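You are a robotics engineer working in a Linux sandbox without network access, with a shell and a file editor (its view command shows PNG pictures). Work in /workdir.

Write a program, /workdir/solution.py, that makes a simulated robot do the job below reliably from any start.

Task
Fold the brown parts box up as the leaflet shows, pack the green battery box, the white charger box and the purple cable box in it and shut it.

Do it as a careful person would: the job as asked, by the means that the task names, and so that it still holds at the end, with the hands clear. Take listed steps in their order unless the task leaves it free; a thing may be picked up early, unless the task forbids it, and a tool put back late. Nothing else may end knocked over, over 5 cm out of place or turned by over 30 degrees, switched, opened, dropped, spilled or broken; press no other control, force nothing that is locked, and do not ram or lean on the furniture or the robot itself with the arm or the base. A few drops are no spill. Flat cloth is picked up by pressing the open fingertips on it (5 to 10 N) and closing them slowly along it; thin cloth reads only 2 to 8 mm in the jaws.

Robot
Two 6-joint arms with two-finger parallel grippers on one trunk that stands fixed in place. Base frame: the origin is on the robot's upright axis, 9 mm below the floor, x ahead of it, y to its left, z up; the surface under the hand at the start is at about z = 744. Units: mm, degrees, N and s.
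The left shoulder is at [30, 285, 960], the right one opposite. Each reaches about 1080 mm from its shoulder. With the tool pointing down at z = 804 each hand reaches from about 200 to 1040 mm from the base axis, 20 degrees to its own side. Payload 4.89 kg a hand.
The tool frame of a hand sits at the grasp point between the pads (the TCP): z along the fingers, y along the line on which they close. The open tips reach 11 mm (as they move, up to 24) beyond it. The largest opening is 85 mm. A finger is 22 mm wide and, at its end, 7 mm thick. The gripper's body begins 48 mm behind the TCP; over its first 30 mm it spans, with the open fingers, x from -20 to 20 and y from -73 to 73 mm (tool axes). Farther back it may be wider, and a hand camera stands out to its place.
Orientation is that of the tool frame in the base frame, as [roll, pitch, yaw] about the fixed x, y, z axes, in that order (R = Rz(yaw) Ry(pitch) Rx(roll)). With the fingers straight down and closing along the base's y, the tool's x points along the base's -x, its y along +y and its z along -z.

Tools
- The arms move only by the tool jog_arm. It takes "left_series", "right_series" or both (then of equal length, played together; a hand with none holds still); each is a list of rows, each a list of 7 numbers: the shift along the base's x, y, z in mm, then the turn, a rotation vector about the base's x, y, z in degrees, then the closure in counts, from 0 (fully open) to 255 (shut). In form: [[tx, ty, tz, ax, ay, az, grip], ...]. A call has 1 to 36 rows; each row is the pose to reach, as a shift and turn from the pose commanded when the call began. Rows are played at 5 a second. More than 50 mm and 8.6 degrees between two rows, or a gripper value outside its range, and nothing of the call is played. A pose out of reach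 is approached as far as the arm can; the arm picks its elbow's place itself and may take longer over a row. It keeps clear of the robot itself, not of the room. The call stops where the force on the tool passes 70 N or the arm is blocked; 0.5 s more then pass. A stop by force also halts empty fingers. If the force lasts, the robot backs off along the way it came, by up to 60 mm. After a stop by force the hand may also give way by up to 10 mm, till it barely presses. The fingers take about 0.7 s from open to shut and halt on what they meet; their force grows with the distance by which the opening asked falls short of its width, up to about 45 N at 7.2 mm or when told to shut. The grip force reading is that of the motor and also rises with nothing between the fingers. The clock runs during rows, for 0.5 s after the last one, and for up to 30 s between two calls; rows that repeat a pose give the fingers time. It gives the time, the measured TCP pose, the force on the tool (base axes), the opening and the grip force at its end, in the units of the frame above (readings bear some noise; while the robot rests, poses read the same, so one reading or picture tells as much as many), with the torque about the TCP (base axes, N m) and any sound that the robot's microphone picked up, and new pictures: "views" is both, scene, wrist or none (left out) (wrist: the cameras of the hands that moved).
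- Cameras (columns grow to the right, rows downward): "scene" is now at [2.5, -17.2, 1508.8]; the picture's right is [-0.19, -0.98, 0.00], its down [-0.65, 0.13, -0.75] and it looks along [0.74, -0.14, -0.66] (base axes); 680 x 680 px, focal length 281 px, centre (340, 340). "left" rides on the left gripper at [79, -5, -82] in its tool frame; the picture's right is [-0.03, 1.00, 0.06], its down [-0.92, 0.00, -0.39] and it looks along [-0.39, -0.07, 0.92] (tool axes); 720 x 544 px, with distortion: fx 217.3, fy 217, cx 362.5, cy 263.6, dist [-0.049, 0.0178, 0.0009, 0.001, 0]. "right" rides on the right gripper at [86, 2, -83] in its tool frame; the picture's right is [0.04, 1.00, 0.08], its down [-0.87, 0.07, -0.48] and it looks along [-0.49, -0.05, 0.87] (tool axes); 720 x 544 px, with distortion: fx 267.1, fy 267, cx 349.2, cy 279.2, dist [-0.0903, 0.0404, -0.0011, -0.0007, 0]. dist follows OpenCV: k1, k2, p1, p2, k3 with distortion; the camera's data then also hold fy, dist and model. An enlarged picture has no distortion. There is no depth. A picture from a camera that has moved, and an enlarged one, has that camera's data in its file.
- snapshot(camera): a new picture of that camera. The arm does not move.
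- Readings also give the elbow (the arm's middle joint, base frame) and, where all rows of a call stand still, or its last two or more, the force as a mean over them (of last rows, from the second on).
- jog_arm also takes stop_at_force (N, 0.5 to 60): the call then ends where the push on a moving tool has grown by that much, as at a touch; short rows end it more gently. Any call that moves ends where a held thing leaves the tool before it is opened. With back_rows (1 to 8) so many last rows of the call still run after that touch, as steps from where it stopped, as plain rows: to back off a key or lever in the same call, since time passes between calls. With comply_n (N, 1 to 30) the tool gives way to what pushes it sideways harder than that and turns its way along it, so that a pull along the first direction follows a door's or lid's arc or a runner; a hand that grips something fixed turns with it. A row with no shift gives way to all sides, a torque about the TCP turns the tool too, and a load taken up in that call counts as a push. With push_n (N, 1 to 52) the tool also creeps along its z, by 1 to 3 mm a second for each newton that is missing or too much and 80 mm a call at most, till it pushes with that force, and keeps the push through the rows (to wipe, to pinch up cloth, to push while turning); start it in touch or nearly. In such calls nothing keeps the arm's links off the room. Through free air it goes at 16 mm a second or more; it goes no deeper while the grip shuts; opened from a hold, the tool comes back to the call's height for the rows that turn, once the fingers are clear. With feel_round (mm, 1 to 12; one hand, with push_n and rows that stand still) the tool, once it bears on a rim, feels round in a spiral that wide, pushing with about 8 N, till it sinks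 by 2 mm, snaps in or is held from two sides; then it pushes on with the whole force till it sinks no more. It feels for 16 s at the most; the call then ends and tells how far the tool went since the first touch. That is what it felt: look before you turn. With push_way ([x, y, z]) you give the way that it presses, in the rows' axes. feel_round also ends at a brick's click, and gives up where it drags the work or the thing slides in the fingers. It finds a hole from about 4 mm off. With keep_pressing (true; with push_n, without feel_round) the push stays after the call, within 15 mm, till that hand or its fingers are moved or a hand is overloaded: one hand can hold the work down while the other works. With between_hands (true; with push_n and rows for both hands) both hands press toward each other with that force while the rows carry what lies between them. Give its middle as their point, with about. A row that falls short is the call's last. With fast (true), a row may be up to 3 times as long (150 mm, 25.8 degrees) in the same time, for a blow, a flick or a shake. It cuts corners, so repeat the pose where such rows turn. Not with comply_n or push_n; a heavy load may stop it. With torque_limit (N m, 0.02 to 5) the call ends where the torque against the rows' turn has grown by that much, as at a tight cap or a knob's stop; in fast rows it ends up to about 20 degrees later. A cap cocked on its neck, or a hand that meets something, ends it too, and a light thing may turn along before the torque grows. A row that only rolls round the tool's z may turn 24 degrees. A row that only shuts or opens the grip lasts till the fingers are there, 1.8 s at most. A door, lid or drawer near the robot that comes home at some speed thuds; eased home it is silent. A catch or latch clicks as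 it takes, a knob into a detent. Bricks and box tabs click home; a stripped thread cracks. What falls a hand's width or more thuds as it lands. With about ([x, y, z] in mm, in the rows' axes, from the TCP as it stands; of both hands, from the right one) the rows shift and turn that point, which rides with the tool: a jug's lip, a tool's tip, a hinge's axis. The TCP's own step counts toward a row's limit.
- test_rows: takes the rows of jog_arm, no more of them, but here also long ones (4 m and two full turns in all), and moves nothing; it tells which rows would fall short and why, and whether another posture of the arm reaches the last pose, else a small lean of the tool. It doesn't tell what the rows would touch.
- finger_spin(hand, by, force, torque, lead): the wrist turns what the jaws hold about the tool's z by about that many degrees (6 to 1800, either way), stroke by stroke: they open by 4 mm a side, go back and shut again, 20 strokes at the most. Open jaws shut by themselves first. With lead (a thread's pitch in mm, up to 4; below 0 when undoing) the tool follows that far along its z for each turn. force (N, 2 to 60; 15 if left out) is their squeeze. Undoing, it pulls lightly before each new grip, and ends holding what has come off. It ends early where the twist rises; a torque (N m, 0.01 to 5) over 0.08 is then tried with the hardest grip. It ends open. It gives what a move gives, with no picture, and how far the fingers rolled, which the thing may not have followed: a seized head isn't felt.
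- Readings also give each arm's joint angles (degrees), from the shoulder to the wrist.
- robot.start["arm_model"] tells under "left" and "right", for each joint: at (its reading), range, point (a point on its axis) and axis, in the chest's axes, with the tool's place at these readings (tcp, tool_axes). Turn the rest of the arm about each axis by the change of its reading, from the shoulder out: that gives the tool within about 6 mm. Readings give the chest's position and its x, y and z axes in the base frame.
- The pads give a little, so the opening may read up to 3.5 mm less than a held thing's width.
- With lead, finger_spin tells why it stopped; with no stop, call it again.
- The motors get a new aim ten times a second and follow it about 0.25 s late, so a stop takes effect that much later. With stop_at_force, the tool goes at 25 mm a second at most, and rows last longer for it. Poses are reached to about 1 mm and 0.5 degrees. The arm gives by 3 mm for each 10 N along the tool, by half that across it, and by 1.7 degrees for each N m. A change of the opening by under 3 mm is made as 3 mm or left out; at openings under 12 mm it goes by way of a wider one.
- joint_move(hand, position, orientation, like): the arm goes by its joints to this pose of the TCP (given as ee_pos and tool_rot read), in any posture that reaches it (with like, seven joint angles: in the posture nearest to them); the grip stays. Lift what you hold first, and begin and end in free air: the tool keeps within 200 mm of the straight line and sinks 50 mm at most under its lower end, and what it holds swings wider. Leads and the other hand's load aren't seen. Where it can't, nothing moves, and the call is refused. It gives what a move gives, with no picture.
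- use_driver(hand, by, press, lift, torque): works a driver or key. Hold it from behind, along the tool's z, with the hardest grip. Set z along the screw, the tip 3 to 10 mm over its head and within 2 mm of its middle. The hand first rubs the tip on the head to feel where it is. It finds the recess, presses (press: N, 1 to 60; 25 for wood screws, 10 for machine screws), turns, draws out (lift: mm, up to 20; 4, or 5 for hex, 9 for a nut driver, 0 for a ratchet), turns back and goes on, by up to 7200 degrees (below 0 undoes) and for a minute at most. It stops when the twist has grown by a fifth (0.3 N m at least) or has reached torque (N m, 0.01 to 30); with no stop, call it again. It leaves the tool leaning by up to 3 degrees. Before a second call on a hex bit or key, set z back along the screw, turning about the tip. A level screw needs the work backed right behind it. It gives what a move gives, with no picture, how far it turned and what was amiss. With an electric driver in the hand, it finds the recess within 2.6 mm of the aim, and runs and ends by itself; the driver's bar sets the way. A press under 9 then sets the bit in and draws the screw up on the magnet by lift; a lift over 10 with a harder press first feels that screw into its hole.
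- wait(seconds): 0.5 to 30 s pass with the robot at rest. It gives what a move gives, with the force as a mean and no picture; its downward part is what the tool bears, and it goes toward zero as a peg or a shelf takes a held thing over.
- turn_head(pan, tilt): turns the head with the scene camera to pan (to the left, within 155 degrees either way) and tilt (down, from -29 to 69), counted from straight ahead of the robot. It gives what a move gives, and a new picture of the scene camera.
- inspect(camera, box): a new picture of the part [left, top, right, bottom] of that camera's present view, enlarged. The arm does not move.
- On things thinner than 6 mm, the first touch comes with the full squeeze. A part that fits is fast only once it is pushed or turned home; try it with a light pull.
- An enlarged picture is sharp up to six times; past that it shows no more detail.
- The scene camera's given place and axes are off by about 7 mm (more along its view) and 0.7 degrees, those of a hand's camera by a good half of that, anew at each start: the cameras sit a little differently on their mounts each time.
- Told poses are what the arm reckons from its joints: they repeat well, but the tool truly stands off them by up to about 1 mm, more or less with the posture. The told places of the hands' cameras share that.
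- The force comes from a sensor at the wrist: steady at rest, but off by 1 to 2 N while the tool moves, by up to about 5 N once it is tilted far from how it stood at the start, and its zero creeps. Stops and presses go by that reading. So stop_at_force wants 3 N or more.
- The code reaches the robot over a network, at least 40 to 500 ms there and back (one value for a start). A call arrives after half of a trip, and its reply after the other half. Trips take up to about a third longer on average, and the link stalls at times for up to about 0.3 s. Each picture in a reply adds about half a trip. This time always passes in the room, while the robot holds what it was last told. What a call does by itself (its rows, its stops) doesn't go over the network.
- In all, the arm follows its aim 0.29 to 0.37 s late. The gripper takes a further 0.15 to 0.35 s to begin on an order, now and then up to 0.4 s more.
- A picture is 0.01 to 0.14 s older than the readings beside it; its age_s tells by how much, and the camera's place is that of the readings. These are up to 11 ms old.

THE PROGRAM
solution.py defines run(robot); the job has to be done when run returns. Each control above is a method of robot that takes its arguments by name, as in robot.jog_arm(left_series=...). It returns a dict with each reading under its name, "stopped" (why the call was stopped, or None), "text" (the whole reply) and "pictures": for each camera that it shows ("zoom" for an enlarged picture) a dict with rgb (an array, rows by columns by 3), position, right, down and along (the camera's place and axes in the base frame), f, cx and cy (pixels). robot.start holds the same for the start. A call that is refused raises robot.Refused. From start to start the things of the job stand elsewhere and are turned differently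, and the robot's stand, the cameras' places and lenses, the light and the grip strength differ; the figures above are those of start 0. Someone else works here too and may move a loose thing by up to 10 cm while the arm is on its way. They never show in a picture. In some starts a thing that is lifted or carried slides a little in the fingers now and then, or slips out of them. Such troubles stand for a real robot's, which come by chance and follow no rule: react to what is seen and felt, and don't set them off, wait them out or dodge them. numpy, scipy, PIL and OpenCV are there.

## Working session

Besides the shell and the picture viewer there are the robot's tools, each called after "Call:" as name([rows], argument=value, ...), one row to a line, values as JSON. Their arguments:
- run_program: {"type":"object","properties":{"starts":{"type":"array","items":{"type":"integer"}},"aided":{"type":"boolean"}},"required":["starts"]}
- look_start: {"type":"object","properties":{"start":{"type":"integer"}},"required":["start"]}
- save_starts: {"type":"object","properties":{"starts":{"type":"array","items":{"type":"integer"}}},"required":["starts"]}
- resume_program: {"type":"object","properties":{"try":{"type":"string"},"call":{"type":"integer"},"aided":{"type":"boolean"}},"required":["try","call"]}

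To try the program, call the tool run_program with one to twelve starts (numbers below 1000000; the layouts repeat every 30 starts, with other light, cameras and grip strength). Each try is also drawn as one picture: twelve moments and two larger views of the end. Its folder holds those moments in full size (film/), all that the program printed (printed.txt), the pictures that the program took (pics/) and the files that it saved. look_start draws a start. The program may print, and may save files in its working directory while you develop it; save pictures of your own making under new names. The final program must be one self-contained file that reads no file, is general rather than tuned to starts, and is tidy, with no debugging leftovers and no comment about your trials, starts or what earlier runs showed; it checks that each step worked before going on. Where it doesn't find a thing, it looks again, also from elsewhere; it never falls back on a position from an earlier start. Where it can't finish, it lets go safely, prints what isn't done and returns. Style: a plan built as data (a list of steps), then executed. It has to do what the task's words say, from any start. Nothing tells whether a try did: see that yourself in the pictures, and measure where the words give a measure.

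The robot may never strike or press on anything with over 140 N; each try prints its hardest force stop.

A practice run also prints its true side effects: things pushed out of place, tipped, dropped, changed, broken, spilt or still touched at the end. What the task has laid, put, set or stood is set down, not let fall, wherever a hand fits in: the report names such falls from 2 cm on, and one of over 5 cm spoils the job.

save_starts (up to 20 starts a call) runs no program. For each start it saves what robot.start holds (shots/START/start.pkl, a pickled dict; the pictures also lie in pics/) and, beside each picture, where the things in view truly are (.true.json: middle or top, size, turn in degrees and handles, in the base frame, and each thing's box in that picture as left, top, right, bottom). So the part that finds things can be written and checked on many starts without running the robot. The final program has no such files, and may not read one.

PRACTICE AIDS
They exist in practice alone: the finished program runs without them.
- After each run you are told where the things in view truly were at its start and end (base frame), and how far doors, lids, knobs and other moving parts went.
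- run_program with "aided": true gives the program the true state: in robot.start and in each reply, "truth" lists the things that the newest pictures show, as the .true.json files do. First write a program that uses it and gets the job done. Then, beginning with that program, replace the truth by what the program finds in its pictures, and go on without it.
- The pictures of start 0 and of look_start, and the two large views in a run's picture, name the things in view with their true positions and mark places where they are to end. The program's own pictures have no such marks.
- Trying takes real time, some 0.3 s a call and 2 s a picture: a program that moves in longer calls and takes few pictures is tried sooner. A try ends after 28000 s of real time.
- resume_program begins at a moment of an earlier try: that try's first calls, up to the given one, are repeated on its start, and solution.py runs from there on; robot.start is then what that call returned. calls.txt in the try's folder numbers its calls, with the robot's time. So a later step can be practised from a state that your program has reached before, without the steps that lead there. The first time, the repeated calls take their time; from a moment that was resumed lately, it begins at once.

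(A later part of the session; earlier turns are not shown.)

```bash
cd /workdir/dev && cat src/42_packing.py src/50_plan.py
```

```text
# ---------------------------------------------------------------- handling the goods

PLACES = {"green battery box": (-18, 39), "white charger box": (56, -20), "purple cable box": (-35, -27)}
HOVER = 62.0
ALL_TILTS = (0, 12, -12, 24, -24, 36, -36)
Grasp = namedtuple("Grasp", "hand spin tilt")


def width_in(grasp, item):
    return item.size[0 if grasp.spin % 180 else 1]


def grasp_pose(grasp, item, spare):
    """The pose in which the jaws, so much wider than a box, stand round it."""
    ahead = heading(item.bearing + grasp.spin)
    axes = tool_axes(-Z + ahead * tan(grasp.tilt), ahead)
    tip = item.at + Z * (3.5 + PAD_HALF_WIDTH * abs(sin(grasp.tilt))) + ahead * 14 * sin(grasp.tilt)
    return tip_pose(tip, axes, width_in(grasp, item))._replace(opening=min(width_in(grasp, item) + spare, FULL_OPENING))


def touch_pose(item, along, lean, roll):
    """The pose in which the lowest corner of the shut fingertips rests on a box, so far along it from its middle."""
    axes = tool_axes(-Z - lean, lean) @ turn(Z, roll)
    corner = axes @ (np.sign(axes[2].round(6)) * (PAD_HALF_WIDTH, FINGER_THICKNESS, 0))
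    return tip_pose(item.at + heading(item.bearing) * along + Z * item.size[2] + corner, axes)


def short_of(pose):
    """Where a leaning hand comes down before it goes ahead to a pose."""
    return shifted(pose, Z * 12 - pose.axes[:, 2] * (90, 90, 0))


class OutOfReach(Trouble):
    """No hand gets at a box."""


class Packer(Worker):
    """Picks up, slides and sets down the small boxes."""

    def obstacles(self, name):
        """Points on the carton and on all boxes but this one."""
        corners = [item_corners(item) for other, item in self.items.items() if other != name]
        rims = [np.linspace(c[4:], np.roll(c[4:], 1, axis=0), 16).reshape(-1, 3) for c in corners]
        return np.vstack([self.carton.marks()[0], *rims, *(rim - Z * 9 for rim in rims)])

    def arm_room(self, hand, poses):
        """The least room that an arm has in these poses, also to the other arm."""
        arms, other = self.rig.arms, HANDS[hand == "left"]
        balls = np.vstack([arms[hand].balls(pose) for pose in poses])
        return min(self.margin(hand, poses), ball_gap(balls, arms[other].balls(self.rig.aim[other])) - 15)

    def room_for(self, name, hand, pose, hover=HOVER):
        """The least room that a hand has in a pose and above it, also to the carton and the other boxes."""
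        if self.rig.arms[hand].slack(pose) < 0:
            return -1
        above = self.rig.arms[hand].drawn_in(shifted(pose, Z * hover))
        room = min(self.arm_room(hand, [pose, above]), 5 * (8 - norm((above.at - pose.at)[:2])),
                   (hand_balls(pose)[8:] @ (0, 0, 1, -1)).min() - self.room.top)
        if room < 0:
            return room
        points = self.obstacles(name)
        things = np.column_stack([points, np.where(points[:, 2] > self.room.top + 3, -2, -np.inf)])
        return min(room, *(ball_gap(self.rig.arms[hand].balls(p), things) for p in (pose, above)))

    def grasps(self, name, item, tilts=ALL_TILTS):
        """The grasps that fit a box, the roomy and upright ones first."""
        spins = range(0, 360, 90 if item.size[0] < 62 else 180)
        rated = [(self.room_for(name, hand, grasp_pose(grasp, item, 18)), grasp) for hand in HANDS
                 for grasp in (Grasp(hand, spin, tilt) for spin in spins for tilt in tilts)]

        def cost(room, grasp):
            turned = acos(heading(item.bearing + grasp.spin) @ self.rig.aim[grasp.hand].axes[:, 0])
            return abs(grasp.tilt) - 2 * min(room, 12) + norm(self.rig.aim[grasp.hand].at - item.at) / 40 + turned / 15

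        return [grasp for room, grasp in sorted(rated, key=lambda pair: cost(*pair)) if room > 0]

    def search(self, *names):
        """Looks for boxes all over the bench, then again from above its middle and its halves."""
        self.park(FRONT, BACK)
        for along in (None, 0, -170, 170):
            views = [self.eyes.whole(hand) for hand in HANDS] if along is None else self.overlook(
                self.room.point(170, self.room.ends.mean() + along), 180)
            views += [self.eyes.zoom(self.room.point(280, self.room.ends.mean() + side), 380) for side in (-300, 300)]
            views = [self.room.balanced(view) for view in views]
            names = [name for name in USUAL_SIZES if not self.see_item(name, views) and name in names]
            self.park(FRONT, BACK)
            if not names:
                return
        raise Trouble(f"the {names[0]} is not in sight")

    def approach(self, name, choose):
        """Brings a hand over a box and looks, till the box lies as expected; gives what choose made of it."""
        for _ in range(6):
            if name not in self.items:
                self.search(name)
            item = self.items[name]
            grasp, goal = choose(item)
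            if grasp is None:
                return None, None
            pose = shifted(grasp_pose(grasp, item, FULL_OPENING), Z * HOVER)
            self.travel(grasp.hand, self.rig.arms[grasp.hand].drawn_in(pose))
            seen = self.see_item(name, [self.room.balanced(self.eyes.whole(grasp.hand))], item.at)
            if not seen:
                self.search(name)
                continue
            period = 90 if item.size[0] < 62 else 180
            turned = wrap(seen.bearing - item.bearing, period)
            if norm(seen.at - item.at) < 10 and abs(turned) < 8:
                spin = int(round((item.bearing + turned + grasp.spin - seen.bearing) / 90)) * 90
                return grasp._replace(spin=spin), seen._replace(at=goal.at, bearing=goal.bearing + grasp.spin - spin)
        raise Trouble(f"the {name} could not be made out from near by")

    def pick(self, name, grasp):
        """Lowers the jaws round a box and shuts them no farther than it needs."""
        hand, item = grasp.hand, self.items[name]
        pose, width = grasp_pose(grasp, item, 18), width_in(grasp, item)
        self.rig.move(hand, [shifted(pose, Z * 32)], 12)
        self.rig.move(hand, [pose], 5, stop_at_force=6)
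        if self.rig.pose(hand).at[2] > pose.at[2] + 4:
            self.rise(hand, HOVER)
            raise Trouble(f"the fingers met something on their way down to the {name}")
        for asked in width - np.arange(2.5, 12, 3.1):
            self.grip(hand, asked)
            if self.rig.opening(hand) > asked + 2.3:
                self.rig.carrying, self.taken_at = hand, self.rig.aim[hand]
                return
        self.grip(hand, pose.opening)
        self.rise(hand, HOVER)
        raise Trouble(f"the jaws did not meet the {name}")

    def low_route(self, name, arm, start, goal, through):
        """A way for a carried box through these points, no higher than it has to be, and the sum of its heights."""
        corners = np.array([tip_of(start), *through, tip_of(goal)]) * (1, 1, 0)
        gone = np.append(0, np.cumsum(np.linalg.norm(np.diff(corners, axis=0), axis=1)))
        poses = [start, *arm.glide(start, goal, int(max(gone[-1] / 22, arm.spin(start, goal) / 6)) + 1)]
        spots = np.column_stack([np.interp(np.linspace(0, gone[-1], len(poses)), gone, part) for part in corners.T])
        route = [shifted(pose, spot - tip_of(pose) * (1, 1, 0)) for pose, spot in zip(poses, spots)]
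        points, radius = self.obstacles(name), norm(self.items[name].size[:2]) / 2 + 16
        tops = points[:, 2] - self.room.top
        for _ in range(4):
            apart = np.array([np.linalg.norm((points - tip_of(pose))[:, :2], axis=1) for pose in route])
            lifts = np.maximum(tops * (apart < radius), (tops - 25) * (apart < 115)).max(1)
            lifts = ndimage.maximum_filter1d(lifts, 3) + 18
            route = [arm.drawn_in(shifted(pose, Z * (low.at[2] + lift - pose.at[2])))
                     for pose, low, lift in zip(route, poses, lifts)]
        return route, lifts.sum()

    def carry_route(self, name, grasp, goal):
        """The lowest way to a box's goal that leaves the arm room: straight, or round behind the carton."""
        c, places = self.carton, (self.items[name], goal)
        first, last = (c.point(-195, c.local(place.at)[1], 0) for place in places)
        ends = [grasp_pose(grasp, place, 0) for place in places]
        routes = [self.low_route(name, self.rig.arms[grasp.hand], *ends, way) for way in ([], [last], [first, last])]
        return min(routes, key=lambda found: found[1] - 1000 * min(0, self.arm_room(grasp.hand, found[0])))[0]

    def set_down(self, name, grasp, goal):
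        hand, c = grasp.hand, self.carton
        start = self.rig.aim[hand]
        *route, pose = (p._replace(opening=start.opening)
                        for p in (*self.carry_route(name, grasp, goal), grasp_pose(grasp, goal, 0)))
        self.rig.move(hand, [shifted(start, Z * 8), *route], 28)
        self.look()
        if c.apart(self.carton) > 15:
            raise Trouble("the carton has been moved")
        self.rig.move(hand, [shifted(pose, Z * 30)], 20)
        self.put(hand, 35)
        self.items[name] = goal

    def put_back(self):
        self.travel(self.rig.carrying, shifted(self.taken_at, Z * 15))
        self.put(self.rig.carrying, 20)

    def put(self, hand, depth):
        """Lowers what a hand carries till it stands, and lets go of it."""
        self.rig.move(hand, [shifted(self.rig.aim[hand], -Z * depth)], 3, stop_at_force=3.5)
        self.rig.carrying = None
        self.grip(hand, min(self.rig.opening(hand) + 9, FULL_OPENING))
        self.rise(hand, 80)

    def transfer(self, name, goals, tilts):
        """Carries a box to the first of the goals that a grasp serves; gives the hand, or None if there is none."""
        def choose(item):
            for grasp in self.grasps(name, item, tilts):
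                places = (item._replace(at=at, bearing=bearing - grasp.spin) for at, bearing in goals)
                served = (goal for goal in places if self.arm_room(
                    grasp.hand, [shifted(grasp_pose(grasp, goal, 9), Z * up) for up in (0, 80)]) > 0)
                for goal in islice(served, 3):
                    if self.arm_room(grasp.hand, self.carry_route(name, grasp, goal)) > 0:
                        return grasp, goal
            return None, None

        grasp, goal = self.approach(name, choose)
        if grasp is None:
            return None
        self.pick(name, grasp)
        try:
            self.set_down(name, grasp, goal)
        except Slipped:
            self.rig.carrying = None
            self.rise(grasp.hand, HOVER)
            del self.items[name]
            raise
        return grasp.hand

    def slides(self, name):
        """Ways to draw a box with a fingertip, as hand, pose and shift; first those after which it can be grasped."""
        item, points, needed = self.items[name], self.obstacles(name), 4 + 5 * self.rig.knocks
        points[:, 2] = self.room.top + 5

        def leeway(shift):
            there = item._replace(at=item.at + shift)
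            corners = item_corners(there)
            return min(*item_gap(there, points), *self.room.inside(corners), *self.room.free(corners), 12)

        poses = [touch_pose(item, share * (item.size[0] / 2 - 18), heading(angle) * tan(lean), roll)
                 for share in (0, 1, -1) for lean in (15, 30, 45, 54, 57) for angle in range(96, 271, 4)
                 for roll in ((0,) if lean < 50 else (155, -155))]
        rated = [(min(self.room_for(name, hand, pose, 12), self.room_for(name, hand, short_of(pose)), 20), hand, pose)
                 for pose in poses for hand in HANDS]
        touches = [touch[1:] for touch in sorted(rated, key=lambda touch: -touch[0])[:80] if touch[0] > needed]
        shifts = [heading(angle) * far for far in (50, 90, 130, 180, 240) for angle in range(0, 360, 20)]
        shifts = [shift for shift in shifts if min(map(leeway, np.linspace(0, shift, 11))) > leeway(0) - 1]
        served = (shift for shift in shifts
                  if all(self.grasps(name, item._replace(at=item.at + shift * share), (0,)) for share in (0.7, 1)))
        for shift in chain(served, sorted(shifts, key=lambda shift: norm(item.at + shift - self.spot.origin))):
            for hand, pose in touches:
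                if all(self.room_for(name, hand, shifted(pose, shift * share), hover) > needed
                       for share, hover in ((1, HOVER), (0.75, 0), (0.5, 0), (0.25, 0))):
                    yield hand, pose, shift

    def slide(self, name):
        hand, pose, shift = next(self.slides(name), [None] * 3)
        if not hand:
            raise OutOfReach(f"no hand gets at the {name}")
        knocks = self.rig.knocks
        self.travel(hand, short_of(pose))
        self.rig.move(hand, [shifted(pose, Z * 12)], 15)
        if self.rig.move(hand, [shifted(pose, -Z * 8)], 2, stop_at_force=3) and self.rig.knocks == knocks:
            pressed = shifted(self.rig.aim[hand], -Z * 2.5)
            self.rig.move(hand, [pressed, shifted(pressed, shift)], 8)
        self.rise(hand, HOVER)
        self.search(name)

    def set_aside(self, name, keep_clear):
        """Puts a box down on a free spot near the carton but outside these cells, or else slides it."""
        room, item = self.room, self.items[name]
        free = distance_from(keep_clear | covered(
            item_corners(other, 25)[:4] for other in self.items.values() if other is not item))
        spots = map_points(room.top)[::6, ::6][free[::6, ::6] > item.size[0] / 2 + 15]
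        spots = spots[(room.inside(spots) > 70) & (room.free(spots) > 90)]
        spots = sorted(spots, key=lambda at: norm(at - item.at) + 1.5 * norm(at - self.carton.origin))
        bearing = atan2(-room.inward[1], -room.inward[0])
        goals = ((at, bearing) for at in spots
                 if self.grasps(name, Item(at + room.inward * 15, bearing, item.size), (0,)))
        if not self.transfer(name, list(islice(goals, 60)), ALL_TILTS):
            self.slide(name)

    def lying_in(self, cells):
        return [name for name, item in self.items.items() if (covered([item_corners(item)[:4]]) & cells).any()]

    def fetch(self, name):
        """Brings a box to a handier place, or else clears away another one that is in the arm's way."""
        by_carton = distance_from(covered(map(self.carton.outline, PANELS))) < 45
        try:
            self.set_aside(name, by_carton)
        except OutOfReach:
            by_box = distance_from(covered([item_corners(self.items[name])[:4]])) < 350
            others = [other for other in self.lying_in(by_box) if other != name and self.overhang(other) > 0]
            if not others:
                raise
            self.set_aside(others[0], by_carton | by_box)

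    def overhang(self, name):
        """How far a box reaches beyond the part of the carton's floor that the wings and the flap leave free."""
        return (np.abs(self.carton.local(item_corners(self.items[name]))[:, :2] - (0, 5)) - (93, 71)).max()

    def pack(self, name):
        """Lays a box on the carton's floor, by way of a better place if it lies awkwardly."""
        for _ in range(6):
            self.park(FRONT, BACK)
            views, c = self.look("back wall"), self.carton
            if name not in self.items or name in self.laid_in and not shows(name, views, self.room, self.items[name]):
                self.search(name)
            if self.overhang(name) < 0:
                return
            goals = [(c.point(*PLACES[name], CARD), c.bearing - 90 * c.handed + more) for more in (0, 180)]
            if self.transfer(name, goals, ALL_TILTS[:3]):
                self.laid_in.add(name)
            elif self.overhang(name) < 15:
                return
            else:
                self.fetch(name)
        raise Trouble(f"the {name} does not lie in the carton")

    def check_contents(self):
        for name in PLACES:
            self.pack(name)


# ---------------------------------------------------------------- the plan

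Step = namedtuple("Step", "title skill options hold expect stand", defaults=({}, None, {}, None))

ON_FAR_SIDE = Hold(FRONT, -122, -20, (0, -30), 32)
FOR_NEAR_SIDE = Hold(FRONT, 0, -35, (10, -30), 22)
FOR_FAR_SIDE = Hold(BACK, 0, 42, (10, 30), 22)
FOR_FRONT = Hold(BACK, 0, 20, (10, 35, LIDWARD), 24)
ON_FRONT_WALL = Hold(BACK, -10, -102, (10, 38, LIDWARD), 26)
BY_FRONT_WALL = Hold(BACK, 0, 5, (10, 38, LIDWARD), 26)
FOR_BACK = Hold(FRONT, 0, 10, (10, -30, FRONTWARD), 22)
ON_LID = Hold(FRONT, 0, 195, (10, -30), 24)
ON_BLANK = {FRONT: (-110, -50), BACK: (200, 110)}
ON_FLOOR_AND_LID = {BACK: (200, 175), FRONT: (25,)}
SQUARE = (82, 100)
TRIES = 3


def either(step, held=None, **options):
    """A step for a robot that faces the bench, and its changed form for one that stands askew."""
    return (step._replace(stand=FACING),
            step._replace(stand=ASKEW, hold=held or step.hold, options={**step.options, **options}))


def moving_for(part, **place):
    """A robot that stands askew slides the carton to a new place for each part of the folding."""
    return (Step(f"choose a place for the {part}", Folder.choose_spot, dict(part=part, **place), stand=ASKEW),
            Step("clear the way there", Folder.make_room, stand=ASKEW),
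            Step("slide the carton there", Folder.drag, dict(places=ON_FLOOR_AND_LID), stand=ASKEW))


# Card springs back, so each crease is bent well past the angle that it is to keep.
PLAN = [
    Step("find the blank and the bench", Folder.survey),
    Step("see how the robot stands to the bench", Folder.choose_stand),
    Step("choose a place for the sides", Folder.choose_spot, dict(part="sides"), stand=ASKEW),
    Step("clear the way to the bench's edge", Folder.make_room),
    Step("slide the blank there", Folder.drag, dict(places=ON_BLANK)),
    Step("clear the room round it", Folder.make_room),
    Step("break the far side's crease", Folder.break_far_side, dict(to=43), ON_FAR_SIDE, {"far side": (3, 45)}),
    Step("fold the near side up", Folder.sweep,
         dict(role=BACK, name="near side", x=153.3, y=45, lean=(36, 15), first=-6, to=156),
         FOR_NEAR_SIDE, {"near side": (64, 105)}),
    Step("fold the far side up", Folder.sweep,
         dict(role=FRONT, name="far side", x=-153.3, y=-40, lean=(0, -24), first=11, to=156),
         FOR_FAR_SIDE, {"far side": (64, 105)}),
    Step("turn the near front ear in", Folder.fold_ear, dict(role=FRONT, name="near front ear", lean=(0, -15), to=140),
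         FOR_FRONT, {"near side": (58, 105), "near front ear": (66, 112)}),
    Step("turn the far front ear in", Folder.fold_ear, dict(role=FRONT, name="far front ear", lean=(10, -15), to=140),
         FOR_FRONT, {"far side": (58, 105), "far front ear": (66, 112)}),
    *moving_for("front wall"),
    Step("break the inner wall's creases", Folder.lift,
         dict(role=FRONT, name="wall top", away=(45, 0, 0),
              keys=[(25, 90, -174, 38, -14), (80, 70, -174, 45, -30), (122, 70, -174, 45, -30)]),
         ON_FRONT_WALL, {"wall top": (38, 90)}),
    *either(Step("fold the front wall up", Folder.lift,
                 dict(role=FRONT, name="front wall", away=(39, 0, 0),
                      keys=[(25, 94, -120, 38, -30), (80, 78, -120, 45, -30), (94, 78, -120, 45, -30)]),
                 BY_FRONT_WALL, {"front wall": (36, 80)}),
            held=BY_FRONT_WALL._replace(lean=(10, 22, LIDWARD))),
    *moving_for("tray", depth=80, spin=42),
    Step("roll the inner wall over the ears", Folder.roll_front_wall,
         expect={"front wall": (76, 100), "near side": SQUARE, "far side": SQUARE}),
    Step("press its tabs home till they click", Folder.seat_tabs),
    Step("turn the near back ear in", Folder.fold_ear, dict(role=BACK, name="near back ear", lean=(-5, 15), to=170),
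         FOR_BACK, {"near back ear": (83, 115)}),
    Step("turn the far back ear in", Folder.fold_ear, dict(role=BACK, name="far back ear", lean=(8, 20), to=170),
         FOR_BACK, {"far back ear": (83, 115)}),
    *moving_for("lid"),
    Step("fold the back wall up", Folder.lift_back_wall,
         dict(keys=[(25, 90, 112, 70, 0), (80, 88, 110, 74, 40), (92, 88, 110, 74, 40)]),
         FOR_BACK, {"back wall": (18, 60), "front wall": SQUARE}),
    *either(Step("fold the far wing", Folder.fold_far_wing,
                 dict(role=BACK, hold=ON_LID, keys=[(0, -131, 247, 0, 50), (90, -131, 240, 0, 45),
                                                    (160, -131, 230, 0, 35), (172, -131, 230, 0, 35)]),
                 expect={"far wing": (80, 115)}),
            role=FRONT, hold=Hold(BACK, 10, 240, (48, 20, (-1, -1, 0)), 24),
            keys=[(60, -131, 245, -13, 47), (90, -131, 240, -12, 42), (160, -131, 230, -12, 27),
                  (172, -131, 230, -12, 27)]),
    Step("fold the flap", Folder.lift,
         dict(role=BACK, name="flap", away=(0, 15, 0),
              keys=[(0, 78, 312, 42, 4), (30, 76, 312, 40, 6), (65, 66, 314, 20, 18), (100, 45, 315, 10, 22)]),
         ON_LID, {"flap": (38, 80)}),
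    Step("fold the near wing", Folder.lift,
         dict(role=BACK, name="near wing", away=(15, 0, 0),
              keys=[(0, 133, 225, 38, 25), (90, 131, 225, 36, 25), (160, 131, 215, 25, 25), (172, 131, 215, 25, 25)]),
         ON_LID, {"near wing": (80, 115)}),
    *either(Step("stand the carton on the bench", Folder.rock_back, dict(to=(-71, -30))), to=(-63, -40)),
    Step("pack the green battery box", Folder.pack, dict(name="green battery box")),
    Step("pack the white charger box", Folder.pack, dict(name="white charger box")),
    Step("pack the purple cable box", Folder.pack, dict(name="purple cable box")),
    Step("see that all three lie in the carton", Folder.check_contents),
    *either(Step("shut the lid with its wings and flap inside", Folder.shut,
                 expect={"lid": (86, 102), "front wall": SQUARE}),
            x=15, lean_near=34),
]


def check(folder, step):
    """Sees whether the panels stand as a step should leave them."""
    folder.park(*(role for role in (FRONT, BACK) if not folder.held or role != folder.held.role))
    folder.look(*step.expect)
    for name, (least, most) in step.expect.items():
        if not least <= folder.carton.angles[name] <= most:
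            raise Trouble(f"the {name} stands at {folder.carton.angles[name]:.0f} degrees")


def carry_out(folder, step):
    folder.hold(step.hold)
    step.skill(folder, **step.options)
    if step.expect:
        check(folder, step)


def recover(folder, step):
    """Lets go and looks at how things lie now."""
    folder.let_go()
    if folder.spot:
        check(folder, step)


def run(robot):
    def worked(action, step):
        try:
            action(folder, step)
        except (Trouble, robot.Refused, ValueError, IndexError) as trouble:  # the last two: a view with nothing to fit
            print(f"{step.title}: {trouble}")
            return False
        return True

    folder = Folder(robot)
    steps = (step for step in PLAN if step.stand in (None, folder.stand))
    for step in steps:
        for _ in range(TRIES):
            if worked(carry_out, step) or (worked(recover, step) and step.expect):
                break
        else:
            print("Not done:", "; ".join(later.title for later in (step, *steps)))
            return
    print("The carton is folded, packed and shut.")
```

```bash
cd /workdir/dev && cat src/34_room.py src/36_goods.py hooks.py build.py; cat ../runs/040_start116/printed.txt | head -20
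```

```text
# ---------------------------------------------------------------- the room

LEVELS = np.arange(30.0, 271, 30)
# Only what maps higher than this is surely tall; a low box that few views see past maps higher than it is.
TALL = 150.0
WALL_GAP = 15.0
# From this far in front of the bench on, a door frame may stand out from a side wall by this much.
FRAME_AHEAD, FRAME_OUT = 288.0, 132.0
# From this height on, a slender thing such as a spray bottle may stand out over its foot by this much.
HEAD_FROM, HEAD_OUT = 165.0, 50.0


def cells_at(points):
    cells = np.clip(np.round((points[..., :2] - MAP_CORNER) / CELL), 0, vec(*MAP_SHAPE) - 1).astype(int)
    return cells[..., 0], cells[..., 1]


def from_corner(one, other):
    """Distance from a quarter plane, given the distances beyond its two sides."""
    return np.hypot(np.maximum(one, 0), np.maximum(other, 0))


def unlike(tones, tone=(0, 0)):
    return np.hypot(tones[..., WARM] - tone[WARM], tones[..., GREEN] - tone[GREEN])


class Room:
    """The bench, what stands on it and the walls round it, from views of the flat blank's surroundings."""

    def __init__(self, views, head_view, blank):
        self.top, self.casts = blank.origin[2], {}
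        points = map_points(self.top)
        card = covered(map(blank.outline, PANELS))
        self.bare, self.card = ~card & (distance_from(card) < 200), vec(0.6, 0, 0)
        maps = [self.balanced(view).tones_at(points) for view in views]
        self.card = np.median(np.concatenate([tones[clear & card] for tones, clear in maps]), axis=0)
        self.bare = sum(clear & self.is_bench(tones) for tones, clear in maps) > 0.7 * sum(clear for _, clear in maps)
        parts = ndimage.label(opened(self.bare, 3) | (distance_from(card) < 16))[0]
        self.bare &= parts == parts[card][0]
        self.find_edges(points, card)
        self.bare |= card & (self.inside(points) > 0)
        self.find_heights(points, views, [clear & self.is_level(tones, card) for tones, clear in maps])
        self.walls = [(side, end + side * WALL_GAP) for side, end in zip((-1, 1), self.ends)
                      if self.corner_shows(head_view, end)]

    def balanced(self, view):
        """The view with its tones counted from the bench's, which undoes its camera's colour cast."""
        tones, clear = view.tones_at(map_points(self.top)[::2, ::2])
        tones = tones[clear & self.bare[::2, ::2]] + view.cast
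        if view.camera not in self.casts and len(tones) >= 20:
            self.casts[view.camera] = np.median(tones[tones[:, WARM] <= np.percentile(tones[:, WARM], 25)], axis=0)
        cast = self.casts.get(view.camera, view.cast)
        bench = tones[unlike(tones, cast) < 0.17]
        if len(bench) >= 20:
            cast = np.median(bench, axis=0)
        view.tones -= cast - view.cast
        view.cast, view.card_warmth = cast, self.card[WARM]
        return view

    def is_bench(self, tones):
        return unlike(tones) < 0.16 * self.card[WARM]

    def is_card(self, tones):
        return (tones[..., WARM] > 0.72 * self.card[WARM]) & (np.abs(tones[..., GREEN] - self.card[GREEN]) < 0.2)

    def is_level(self, tones, card):
        """Cells of a map that show nothing but the plain bench or the blank."""
        rough = cv2.morphologyEx(tones[..., LIGHT], cv2.MORPH_GRADIENT, np.ones((3, 3))) > 0.16
        plain = np.where(card, self.is_card(tones), self.is_bench(tones) & ~rough)
        plain |= np.maximum(distance_from(card), distance_from(~card)) < 12
        return opened(cv2.medianBlur(np.uint8(plain), 3), 9)

    def find_edges(self, points, card):
        columns = np.flatnonzero(self.bare.any(0))
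        rows = self.bare.argmax(0)[columns]
        rim = points[rows, columns][distance_from(card)[rows, columns] > 20]
        if len(rim) < 80:
            raise Trouble("the bench's front edge is not in sight")
        depths = rim @ np.column_stack([heading(a) for a in np.arange(-55, 55, 0.5)])
        votes = (np.abs(depths[:, None] - depths) < 5).sum(1)
        point, angle = np.unravel_index(votes.argmax(), votes.shape)
        rim = rim[np.abs(depths[:, angle] - depths[point, angle]) < 6]
        self.inward = unit(vec(1, -np.polyfit(rim[:, 1], rim[:, 0], 1)[0], 0))
        self.leftward = cross(Z, self.inward)
        self.edge = rim.mean(0) - self.inward * CELL
        depth, along = self.local(points[self.bare])
        self.depth, self.ends = np.percentile(depth, 99.9), np.percentile(along, (0.2, 99.8)) + (-6, 6)

    def find_heights(self, points, views, level_maps):
        """Whatever hides the bench is taken to stand as high as no view sees through it."""
        blocked = opened(~np.any(level_maps, axis=0) & (self.inside(points) > 10), 7)
        self.heights = np.zeros(MAP_SHAPE)
        for level in LEVELS:
            self.heights[blocked] = level
            for view, flat in zip(views, level_maps):
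                spread = (view.at[2] - self.top) / max(view.at[2] - self.top - level, 10)
                row, column = (view.at[:2] - MAP_CORNER) / CELL * (1 - spread)
                blocked &= cv2.warpAffine(np.uint8(flat), np.array([[spread, 0, column], [0, spread, row]]),
                                          MAP_SHAPE[::-1], flags=cv2.WARP_INVERSE_MAP) == 0
            blocked = opened(blocked, 3)
        self.mark_tall()

    def mark_low(self, cells):
        """Takes a low thing on these cells, and its shadow, off the map of the tall things."""
        self.heights[distance_from(cells) < np.where(self.heights > TALL, 12, 55)] = 0
        self.mark_tall()

    def mark_tall(self):
        """Maps the distances from the tall things and from the slender ones among them."""
        parts = ndimage.label(self.heights > 60)[0]
        slender = (parts > 0) & (np.bincount(parts.ravel())[parts] * CELL ** 2 < 100 ** 2) & (self.heights > TALL)
        self.from_tall, self.from_slender = distance_from(parts > 0) - 10, distance_from(slender)

    def corner_shows(self, view, end):
        """Whether the dark upright line of a room's corner rises behind an end of the bench."""
        tones, clear = view.tones_at(np.array([[self.point(self.depth + WALL_GAP, end + beyond) + Z * up
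                                                for beyond in range(-200, 201, 5)] for up in range(100, 800, 20)]))
        light = np.ma.array(tones[..., LIGHT], mask=~clear)
        dips = np.ma.minimum(light[:, :-20], light[:, 20:]) - light[:, 10:-10]
        return dips.count(0)[30] < 3 or np.ma.median(dips, axis=0)[dips.count(0) >= 3].max() > 0.06

    def local(self, points):
        """How far points lie behind the bench's front edge, and how far to the left along it."""
        return (points - self.edge) @ self.inward, (points - self.edge) @ self.leftward

    def point(self, depth, along):
        return self.edge + self.inward * depth + self.leftward * along

    def inside(self, points):
        depth, along = self.local(points)
        return np.min([depth, self.depth - depth, along - self.ends[0], self.ends[1] - along], axis=0)

    def free(self, points):
        """Level distance from the tall things on the bench."""
        return self.from_tall[cells_at(points)]

    def clearance(self, balls):
        """How near the balls come to the tall things and to the walls, and those of the arm to the bench."""
        points, up = balls[:, :3], balls[:, 2] - self.top
        depth, along = self.local(points)
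        from_head = from_corner(self.from_slender[cells_at(points)] - HEAD_OUT, HEAD_FROM - up)
        gaps = [np.maximum(np.minimum(self.free(points), from_head), up - LEVELS[-1]), self.depth + WALL_GAP - depth,
                np.where(balls[:, 3] > 40, from_corner(up, -depth), np.inf)]
        for off in (side * (wall - along) for side, wall in self.walls):
            gaps += [off, from_corner(depth + FRAME_AHEAD, off - FRAME_OUT)]
        return (np.min(gaps, axis=0) - balls[:, 3]).min()


# ---------------------------------------------------------------- the goods

USUAL_SIZES = {"green battery box": (105, 50, 17), "purple cable box": (88, 38, 18), "white charger box": (52, 46, 24)}
LIGHT_SHADE, DEEP_SHADE = 0.35, 0.95
Item = namedtuple("Item", "at bearing size")


def item_corners(item, margin=0.0):
    """Four corners of the foot, in turn, then four of the top."""
    signs = np.array([(x, y, z) for z in (0, 2) for x, y in ((1, 1), (1, -1), (-1, -1), (-1, 1))])
    return item.at + (signs * (item.size / 2 + (margin, margin, 0))) @ turn(Z, item.bearing).T


def item_gap(item, points):
    """Distances of points from a box."""
    beyond = np.abs((points - item.at) @ turn(Z, item.bearing) - Z * item.size[2] / 2) - item.size / 2
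    return np.linalg.norm(np.maximum(beyond, 0), axis=-1) + np.minimum(beyond.max(-1), 0)


def has_colour(name, tones, room, shade):
    warmth = tones[..., WARM] / room.card[WARM]
    if name.startswith("green"):
        return (tones[..., GREEN] > 0.2) & (warmth < 0.5)
    if name.startswith("purple"):
        return (tones[..., GREEN] < -0.12) & (np.abs(warmth) < 0.5)
    return (np.abs(warmth - 0.39) < 0.23) & (np.abs(tones[..., GREEN]) < 0.12) & (tones[..., LIGHT] > -shade)


def shows(name, views, room, item):
    """Whether a view has the box's colour all over the place where its top should be."""
    a, b, c, d = item_corners(item, -6)[4:]
    top = np.linspace(np.linspace(a, b, 12), np.linspace(d, c, 12), 12)
    return any(np.mean(has_colour(name, tones, room, DEEP_SHADE) & clear) > 0.55
               for tones, clear in (view.tones_at(top) for view in views))


def solid(patch, per_mm):
    """A patch of colour without its print and without specks and thin lines."""
    gaps = ndimage.label(~patch)[0]
    patch = patch | (np.bincount(gaps.ravel())[gaps] < (40 * per_mm) ** 2)
    return closed(opened(patch, max(3, 2 * int(1.5 * per_mm) + 1)), 2 * int(4 * per_mm) + 1)


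def spot_item(name, views, room, others, near, shade):
    """Likely places of a box, as patches of its colour and about its size; the best comes first."""
    size = vec(*USUAL_SIZES[name])
    points = map_points(room.top + size[2] - 3)
    maps = [view.tones_at(points) for view in views]
    seen = sum(clear for _, clear in maps)
    votes = sum(clear * cv2.medianBlur(np.uint8(has_colour(name, tones, room, shade)), 5) for tones, clear in maps)
    share = np.float32(votes / np.maximum(seen, 1)) * ~covered(item_corners(other, 3)[:4] for other in others)
    score = (cv2.GaussianBlur(share, (0, 0), size[0] / 16) - cv2.blur(share, (31, 31)))
    score *= room.inside(points) > 8
    if name.startswith("white"):
        score *= distance_from(room.heights > TALL) > 25
    if near is not None:
        score *= np.linalg.norm(points - near, axis=-1) < 170
    places = []
    while len(places) < 10 and score.max() > 0.12:
        best = points[np.unravel_index(score.argmax(), MAP_SHAPE)]
        places.append(Item(vec(*best[:2], room.top), 0.0, size))
        score[np.linalg.norm(points - best, axis=-1) < 70] = 0
    return places


def measure_item(name, view, room, others, guess, shade):
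    """The box whose outline fits the patch of colour at the guessed place, or None."""
    middle = view.pixels(guess.at + Z * guess.size[2])
    per_mm = view.focal[0] / max((guess.at - view.at) @ view.axes[:, 2], 50)
    patch = np.uint8(has_colour(name, view.tones, room, shade))
    for other in others:
        cv2.fillConvexPoly(patch, cv2.convexHull(np.int32(view.pixels(item_corners(other)).clip(-9e3, 9e3))), 0)
    parts, count = ndimage.label(solid(patch > 0, per_mm) & (view.clear > 0.5))
    near = np.hypot(*(np.indices(parts.shape) - middle[::-1, None, None])) < 22 * per_mm
    tally = np.bincount(parts[near], minlength=count + 2)[1:]
    if tally.max() < 150 * per_mm ** 2:
        return None
    hull = cv2.convexHull(np.argwhere(parts == tally.argmax() + 1)[:, ::-1].astype(np.int32))[:, 0].astype(float)
    outward = hull - hull.mean(0)
    if not view.sample(hull + 3 * outward / np.hypot(*outward.T).clip(1)[:, None])[1].all():
        return None
    ways = np.array([heading(a)[:2] for a in range(0, 360, 6)]).T
    box = lambda v: Item(vec(v[0], v[1], guess.at[2]), v[2], vec(v[3], v[4], guess.size[2]))
    misses = lambda v: ((view.pixels(item_corners(box(v))) @ ways).max(0) - (hull @ ways).max(0) - 0.5) / per_mm
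    fit = min((optimize.least_squares(misses, [*guess.at[:2], angle, *guess.size[:2]], loss="soft_l1", max_nfev=30)
               for angle in range(0, 180, 30)), key=lambda f: f.cost)
    x, y, angle, *sides = fit.x
    item = box((x, y, angle + 90 * (sides[1] > sides[0]), max(sides), min(sides)))
    fits = np.abs(item.size / USUAL_SIZES[name] - 1).max() < 0.22 and np.std(fit.fun) < 1 + 1 / per_mm
    return item if fits else None


def find_item(name, views, room, others, near=None):
    """A box, measured in the sharpest view that shows all of it, or None."""
    for shade in (LIGHT_SHADE, DEEP_SHADE) if name.startswith("white") else (0,):
        for guess in spot_item(name, views, room, others, near, shade):
            for view in sorted(views, key=lambda v: norm(v.at - guess.at) ** 2 / v.focal[0] / (v.at[2] - room.top)):
                item = measure_item(name, view, room, others, guess, shade)
                if item:
                    return item
    return None

# ======================= DEV HOOKS
import builtins, pickle, base64, traceback, time, zlib, sys
np.set_printoptions(precision=1, suppress=True, linewidth=220)
_log = open('log.txt', 'w')
def print(*a, **k): builtins.print(*a, **k, file=_log, flush=True)
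KNOWN = set('stopped text time pictures truth arm_model taken'.split() + ['chest position', 'chest axes', 'head pan, tilt'] + [h + '_' + k for h in HANDS for k in ('ee_pos', 'tool_rot', 'ft_force', 'ft_torque', 'grip_width', 'finger_force', 'joint angles', 'elbow')])
def ints(v): return ','.join(str(int(round(x))) for x in v)
def truth_of(r): return {x['name'].replace('brown parts box ', ''): x for x in r.get('truth', [])}
class Counting:
    def __init__(s, r, n): s._r = r; s.n = n; s.start = r.start; s.Refused = r.Refused; s.T = truth_of(r.start); s.shots = []
    def __getattr__(s, k):
        f = getattr(s._r, k)
        def call(**kw):
            s.n += 1; r = f(**kw); s.T.update(truth_of(r))
            for cam, p in r.get('pictures', {}).items(): s.shots.append((s.n, cam, {a: b for a, b in p.items() if a != 'rgb'}))
            for key in r:
                if key not in KNOWN and 'joints allow' not in key and 'mean force' not in key and 'times; it' not in key and 'so far' not in key and 'stopped in row' not in key: print('   NOTE', s.n, key[:60], str(r[key])[:70])
            if r.get('stopped') and ('stop_at_force' not in kw or kw['stop_at_force'] > 10): print('   STOP', s.n, r['stopped'][:80])
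            return r
        return call
def dev_name(job, k):
    a, b = ('near', 'far') if job.carton.handed > 0 else ('far', 'near')
    return k.replace('right', a).replace('left', b).replace('lid wing', 'wing').replace('lid flap', 'flap')
def short(n): return ''.join(w[0] + 'g' * (w == 'wing') for w in n.split()) if ' ' in n else n
def true_carton(job):
    T = job.rig.robot.T; b = T.get('brown parts box')
    if not b: return None
    c = job.carton.changed(); c.bearing = b['yaw'] + 90; c.angles['floor'] = b['tilt'] if b['tilt'] > 3 else 0
    c.origin[:2] = (vec(*b['centre']) - c.way(0, 79.7 * (1 - cos(b['tilt'])), 0))[:2]
    for k, v in T.items():
        if 'now' in v and dev_name(job, k) in PANELS: c.angles[dev_name(job, k)] = v['now']
    return c
SHOWN = {}
def freeze(o):
    if isinstance(o, tuple) and hasattr(o, '_fields'): return ('__nt', type(o).__name__, [freeze(v) for v in o])
    if isinstance(o, dict): return {k: freeze(v) for k, v in o.items() if k != 'pictures'}
    if isinstance(o, list): return [freeze(v) for v in o]
    if type(o).__name__ in globals() and hasattr(o, '__dict__'): return ('__ob', type(o).__name__, freeze({k: (v[:, :1] if k == 'clear' else np.float16(np.round(np.minimum(v, 300) / 2) * 2) if k in ('from_tall', 'from_slender') else v) for k, v in o.__dict__.items() if k not in ('robot', 'rig', 'tones')}))
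    return o
def thaw(o):
    if isinstance(o, tuple) and len(o) == 3 and isinstance(o[0], str) and o[0] == '__nt': return globals()[o[1]](*[thaw(v) for v in o[2]])
    if isinstance(o, tuple) and len(o) == 3 and isinstance(o[0], str) and o[0] == '__ob':
        c = globals()[o[1]]; x = c.__new__(c); x.__dict__.update(thaw(o[2])); return x
    if isinstance(o, dict): return {k: thaw(v) for k, v in o.items()}
    if isinstance(o, list): return [thaw(v) for v in o]
    if isinstance(o, np.ndarray) and o.dtype == np.float16: return np.float32(o)
    return o
JOB = [None]
def hook(owner, name):
    def deco(f):
        old = owner[name] if isinstance(owner, dict) else getattr(owner, name); new = lambda *a, **k: f(old, *a, **k)
        owner.__setitem__(name, new) if isinstance(owner, dict) else setattr(owner, name, new)
    return deco
@hook(globals(), 'track')
def _(old, views, carton, loose):
    job = JOB[0]; R = job.rig.robot; t0 = time.process_time(); c = old(views, carton, loose); t = true_carton(job)
    pickle.dump(freeze(dict(shots=R.shots[-len(views):], reply=job.rig.reply, prior=carton, loose=loose, got=c, true=t)), open(f'look{R.n:03d}.pkl', 'wb'))
    ref = t or c; parts = []
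    for n in PANELS:
        bad = t and abs(c.angles[n] - t.angles[n]) > (5 if n not in ('wall top', 'inner wall') and t.angles[n] > -3 else 15)
        if abs(ref.angles[n] - SHOWN.get(n, 0)) > 2.5 or (bad and abs(c.angles[n] - SHOWN.get(n + '!', 1e3)) > 4):
            parts.append(f'{short(n)}={ref.angles[n]:.0f}' + (f'!{c.angles[n]:.0f}' if bad else '')); SHOWN[n] = ref.angles[n]; SHOWN[n + '!'] = c.angles[n]
    err = [*t.local(c.origin)[:2], wrap(c.bearing - t.bearing)] if t else [0, 0, 0]; moved = [*carton.local(c.origin)[:2], wrap(c.bearing - carton.bearing)]; ag = agreement(views, c)
    if parts or np.abs(err).max() > 2.5 or np.abs(moved).max() > 2.5 or ag < .7:
        print(f'  look {R.n} a{ag * 100:.0f}', *(['mv', ints(moved)] if np.abs(moved).max() > 2.5 else []), *(['err', ints(err)] if np.abs(err).max() > 1.5 else []), *parts)
    return t if TRUTH and t else c
@hook(Worker, 'see_item')
def _(old, job, name, views, near=None):
    was = job.items.get(name); it = old(job, name, views, near); R = job.rig.robot; b = R.T.get(name)
    pickle.dump(freeze(dict(shots=R.shots[-len(views):], reply=job.rig.reply, carton=job.carton, items=job.items, near=near, name=name, got=it, true=b)), open(f'item{R.n:03d}{name[0]}.pkl', 'wb'))
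    if it is None: print('  item', R.n, name[:6], 'NONE')
    elif b:
        k = int(b['size'][1] > b['size'][0]); e = [*(it.at - b['centre'])[:2], wrap(it.bearing - b['yaw'] - 90 * k, 90), *(it.size[:2] - sorted(b['size'][:2])[::-1])]
        if np.abs(e).max() > (3 if near is not None else 6): print('  item', R.n, name[:6], 'err', ints(e))
    if it is not None and was is not None and norm(was.at - it.at) > 12: print('  item', R.n, name[:6], 'moved', ints((it.at - was.at)[:2]))
    return it
@hook(Packer, 'pick')
def _(old, job, name, grasp):
    old(job, name, grasp); h = grasp.hand
    print('  pick', job.rig.robot.n, name[:6], *grasp, f"w{width_in(grasp, job.items[name]):.1f} ask{job.rig.aim[h].opening:.1f} got{job.rig.opening(h):.1f} {job.rig.reply[h + '_finger_force']}N")
@hook(Packer, 'slide')
def _(old, job, name): print('  slide', job.rig.robot.n, name[:6]); return old(job, name)
@hook(Folder, 'gently')
def _(old, job, hand, *a):
    try: old(job, hand, *a)
    finally:
        if DEVMARKS:
            job.eyes.zoom(job.carton.point(0, 70, 30), 260); t = true_carton(job)
            print('  mark', job.rig.robot.n, 'F', ints(job.rig.force(hand) @ job.carton.axes), t and ints(job.carton.local(t.origin)[:2]), *(f'{short(n)}={t.angles[n]:.0f}' for n in PANELS if t and abs(t.angles[n] - SHOWN.get(n, 0)) > 5))
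class Stop(Exception): pass
FULL = list(PLAN)
@hook(globals(), 'carry_out')
def _(old, job, step):
    JOB[0] = job; pos = next(k for k, s in enumerate(FULL) if s is step); i = 100 + pos if step.stand == ASKEW else sum(s.stand != ASKEW for s in FULL[:pos]); R = job.rig.robot
    old(job, step); more = ''
    if i == 0: more = f"top {job.room.top:.1f}/{R.T.get('brown parts box', {}).get('foot_top_z', [0])[0]} edge {ints(job.room.point(0, job.room.local(vec(0, 0, 0))[1])[:2])} walls {len(job.room.walls)} handed {job.carton.handed}"
    if step.skill.__name__.startswith('choose') and job.spot: more = f'spot {ints(job.spot.origin[:2])} {job.spot.bearing:.0f} from {ints(job.carton.origin[:2])} {job.carton.bearing:.0f} aside {[n[:5] for n in job.lying_in(job.work_area(job.spot))]}'
    print(f"[{i} {step.skill.__name__} {R.n} t{job.rig.reply['time']:.0f}]", more)
    open(f'state{i}.pkl', 'wb').write(zlib.compress(pickle.dumps((pos + 1, R.n, freeze(job), freeze(job.rig)))))
    if i == STOP: raise Stop()
@hook(globals(), 'run')
def _(old, robot):
    R = Counting(robot, 0)
    if STATE:
        first, R.n, job, rig = pickle.loads(zlib.decompress(base64.b64decode(STATE))); job = thaw(job); job.rig = job.eyes.rig = thaw(rig); job.rig.robot = job.eyes.robot = R; job.rig.__dict__.setdefault('knocks', 0)
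        SHOWN.update(job.carton.angles); del PLAN[:first]; Folder.__init__ = lambda s, r: s.__dict__.update(job.__dict__)
    try: old(R)
    except Stop: pass
    except Exception: print(traceback.format_exc()[-900:])
#!/usr/bin/env python3
"""build.py [--final] [--resume RUNDIRPREFIX STEP] [--stop STEP] [--marks] [--truth] [--extra file]"""
import argparse,glob,base64,pickle,zlib
a=argparse.ArgumentParser(); a.add_argument('--final',action='store_true'); a.add_argument('--truth',action='store_true'); a.add_argument('--resume',nargs=2); a.add_argument('--stop',type=int); a.add_argument('--marks',action='store_true'); a.add_argument('--extra')
a=a.parse_args()
s=''.join(open(f).read() for f in sorted(glob.glob('/workdir/dev/src/*.py')))
if not a.final:
    st=None
    if a.resume:
        d=sorted(glob.glob(f'/workdir/runs/{a.resume[0]}*'))[0]; raw=open(f'{d}/state{a.resume[1]}.pkl','rb').read(); st=base64.b64encode(raw).decode()
        print('resume',d.split('/')[-1],'call',pickle.loads(zlib.decompress(raw))[1],len(st))
    s+=f"\nSTATE={st!r}\nSTOP={a.stop!r}\nTRUTH={a.truth}\nDEVMARKS={a.marks}\n"+open('/workdir/dev/hooks.py').read()
    if a.extra: s+=open(a.extra).read()
compile(s,'solution.py','exec'); open('/workdir/solution.py','w').write(s)
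slide the blank there: the blank does not come to the bench's edge
slide the blank there: the blank does not come to the bench's edge
slide the blank there: the blank does not come to the bench's edge
Not done: slide the blank there; clear the room round it; break the far side's crease; fold the near side up; fold the far side up; turn the near front ear in; turn the far front ear in; choose a place for the front wall; clear the way there; slide the carton there; break the inner wall's creases; fold the front wall up; choose a place for the tray; clear the way there; slide the carton there; roll the inner wall over the ears; press its tabs home till they click; turn the near back ear in; turn the far back ear in; choose a place for the lid; clear the way there; slide the carton there; fold the back wall up; fold the far wing; fold the flap; fold the near wing; stand the carton on the bench; pack the green battery box; pack the white charger box; pack the purple cable box; see that all three lie in the carton; shut the lid with its wings and flap inside
```

```bash
cd /workdir/dev; ls ../runs/040_start116; head -c 1500 ../runs/040_start116/calls.txt; echo; sed -n 40,75p ../runs/040_start116/calls.txt | cut -c1-200; ls; cat x_*.py 2>/dev/null | head -40
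```

```text
calls.txt
film
film.png
pics
printed.txt
solution.py
1 3.7 s jog_arm
2 4.0 s snapshot
3 4.6 s snapshot
4 10.8 s jog_arm
5 11.2 s snapshot
6 11.8 s snapshot
7 12.3 s inspect
8 22.4 s jog_arm
9 25.1 s jog_arm
10 26.9 s jog_arm
11 28.2 s inspect
12 28.8 s snapshot
13 29.3 s snapshot
14 33.6 s jog_arm
15 35.8 s jog_arm
16 36.2 s snapshot
17 36.8 s snapshot
18 37.3 s inspect
19 37.9 s inspect
20 41.5 s jog_arm
21 41.9 s snapshot
22 42.5 s snapshot
23 43.0 s inspect
24 43.5 s inspect
25 46.9 s jog_arm
26 49.2 s jog_arm
27 54.5 s jog_arm
28 54.9 s snapshot
29 56.8 s jog_arm
30 59.2 s jog_arm
31 61.0 s jog_arm
32 62.8 s jog_arm
33 69.5 s jog_arm
34 69.9 s inspect
35 70.5 s snapshot
36 71.0 s snapshot
37 72.5 s jog_arm
38 75.8 s jog_arm
39 77.6 s jog_arm
40 79.4 s jog_arm
41 82.0 s jog_arm
42 82.3 s inspect
43 82.8 s snapshot
44 83.4 s snapshot
45 89.5 s jog_arm
46 89.8 s snapshot
47 91.7 s jog_arm
48 94.1 s jog_arm
49 95.9 s jog_arm
50 104.2 s jog_arm
51 105.6 s jog_arm
52 105.9 s inspect
53 106.5 s snapshot
54 107.1 s snapshot
55 108.6 s jog_arm
56 112.0 s jog_arm
57 113.6 s jog_arm
58 115.4 s jog_arm
59 119.0 s jog_arm
60 119.3 s inspect
61 119.9 s snapshot
62 120.4 s snapshot
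63 123.5 s jog_arm
64 126.7 s jog_arm
65 127.1 s inspect
66 127.7 s snapshot
67 128.2 s snapshot
68 130.2 s jog_arm
69 131.7 s jog_arm
70 132.9 s jog_arm
71 134.5 s jog_arm
72 136.1 s jog_arm
73 137.2 s jog_arm
74 145.4 s jog_arm
75 147.1 s jog_arm
76 147.5 s inspect
77 148.1 s snapshot
78 148.6 s snapshot
79 151.8 s jog_arm
80 154.0 s jog_arm
81 154.4 s inspec
40 79.4 s jog_arm
41 82.0 s jog_arm
42 82.3 s inspect
43 82.8 s snapshot
44 83.4 s snapshot
45 89.5 s jog_arm
46 89.8 s snapshot
47 91.7 s jog_arm
48 94.1 s jog_arm
49 95.9 s jog_arm
50 104.2 s jog_arm
51 105.6 s jog_arm
52 105.9 s inspect
53 106.5 s snapshot
54 107.1 s snapshot
55 108.6 s jog_arm
56 112.0 s jog_arm
57 113.6 s jog_arm
58 115.4 s jog_arm
59 119.0 s jog_arm
60 119.3 s inspect
61 119.9 s snapshot
62 120.4 s snapshot
63 123.5 s jog_arm
64 126.7 s jog_arm
65 127.1 s inspect
66 127.7 s snapshot
67 128.2 s snapshot
68 130.2 s jog_arm
69 131.7 s jog_arm
70 132.9 s jog_arm
71 134.5 s jog_arm
72 136.1 s jog_arm
73 137.2 s jog_arm
74 145.4 s jog_arm
75 147.1 s jog_arm
build.py
collect.py
dry.py
e1.py
e2.py
e3.py
e4.py
e5.py
e6.py
e7.py
e8.py
geom.py
hmap.py
hooks.py
items.py
leaf.png
lib.py
log
logs
m0.png
m1.png
m2.png
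mc.py
mont.py
old
outl.py
ov.py
rect.npy
src
src_before_askew
src_v040
sub.py
summ.py
table.py
top.py
v.png
window.py
x.py
x2.py
xlib.py
```

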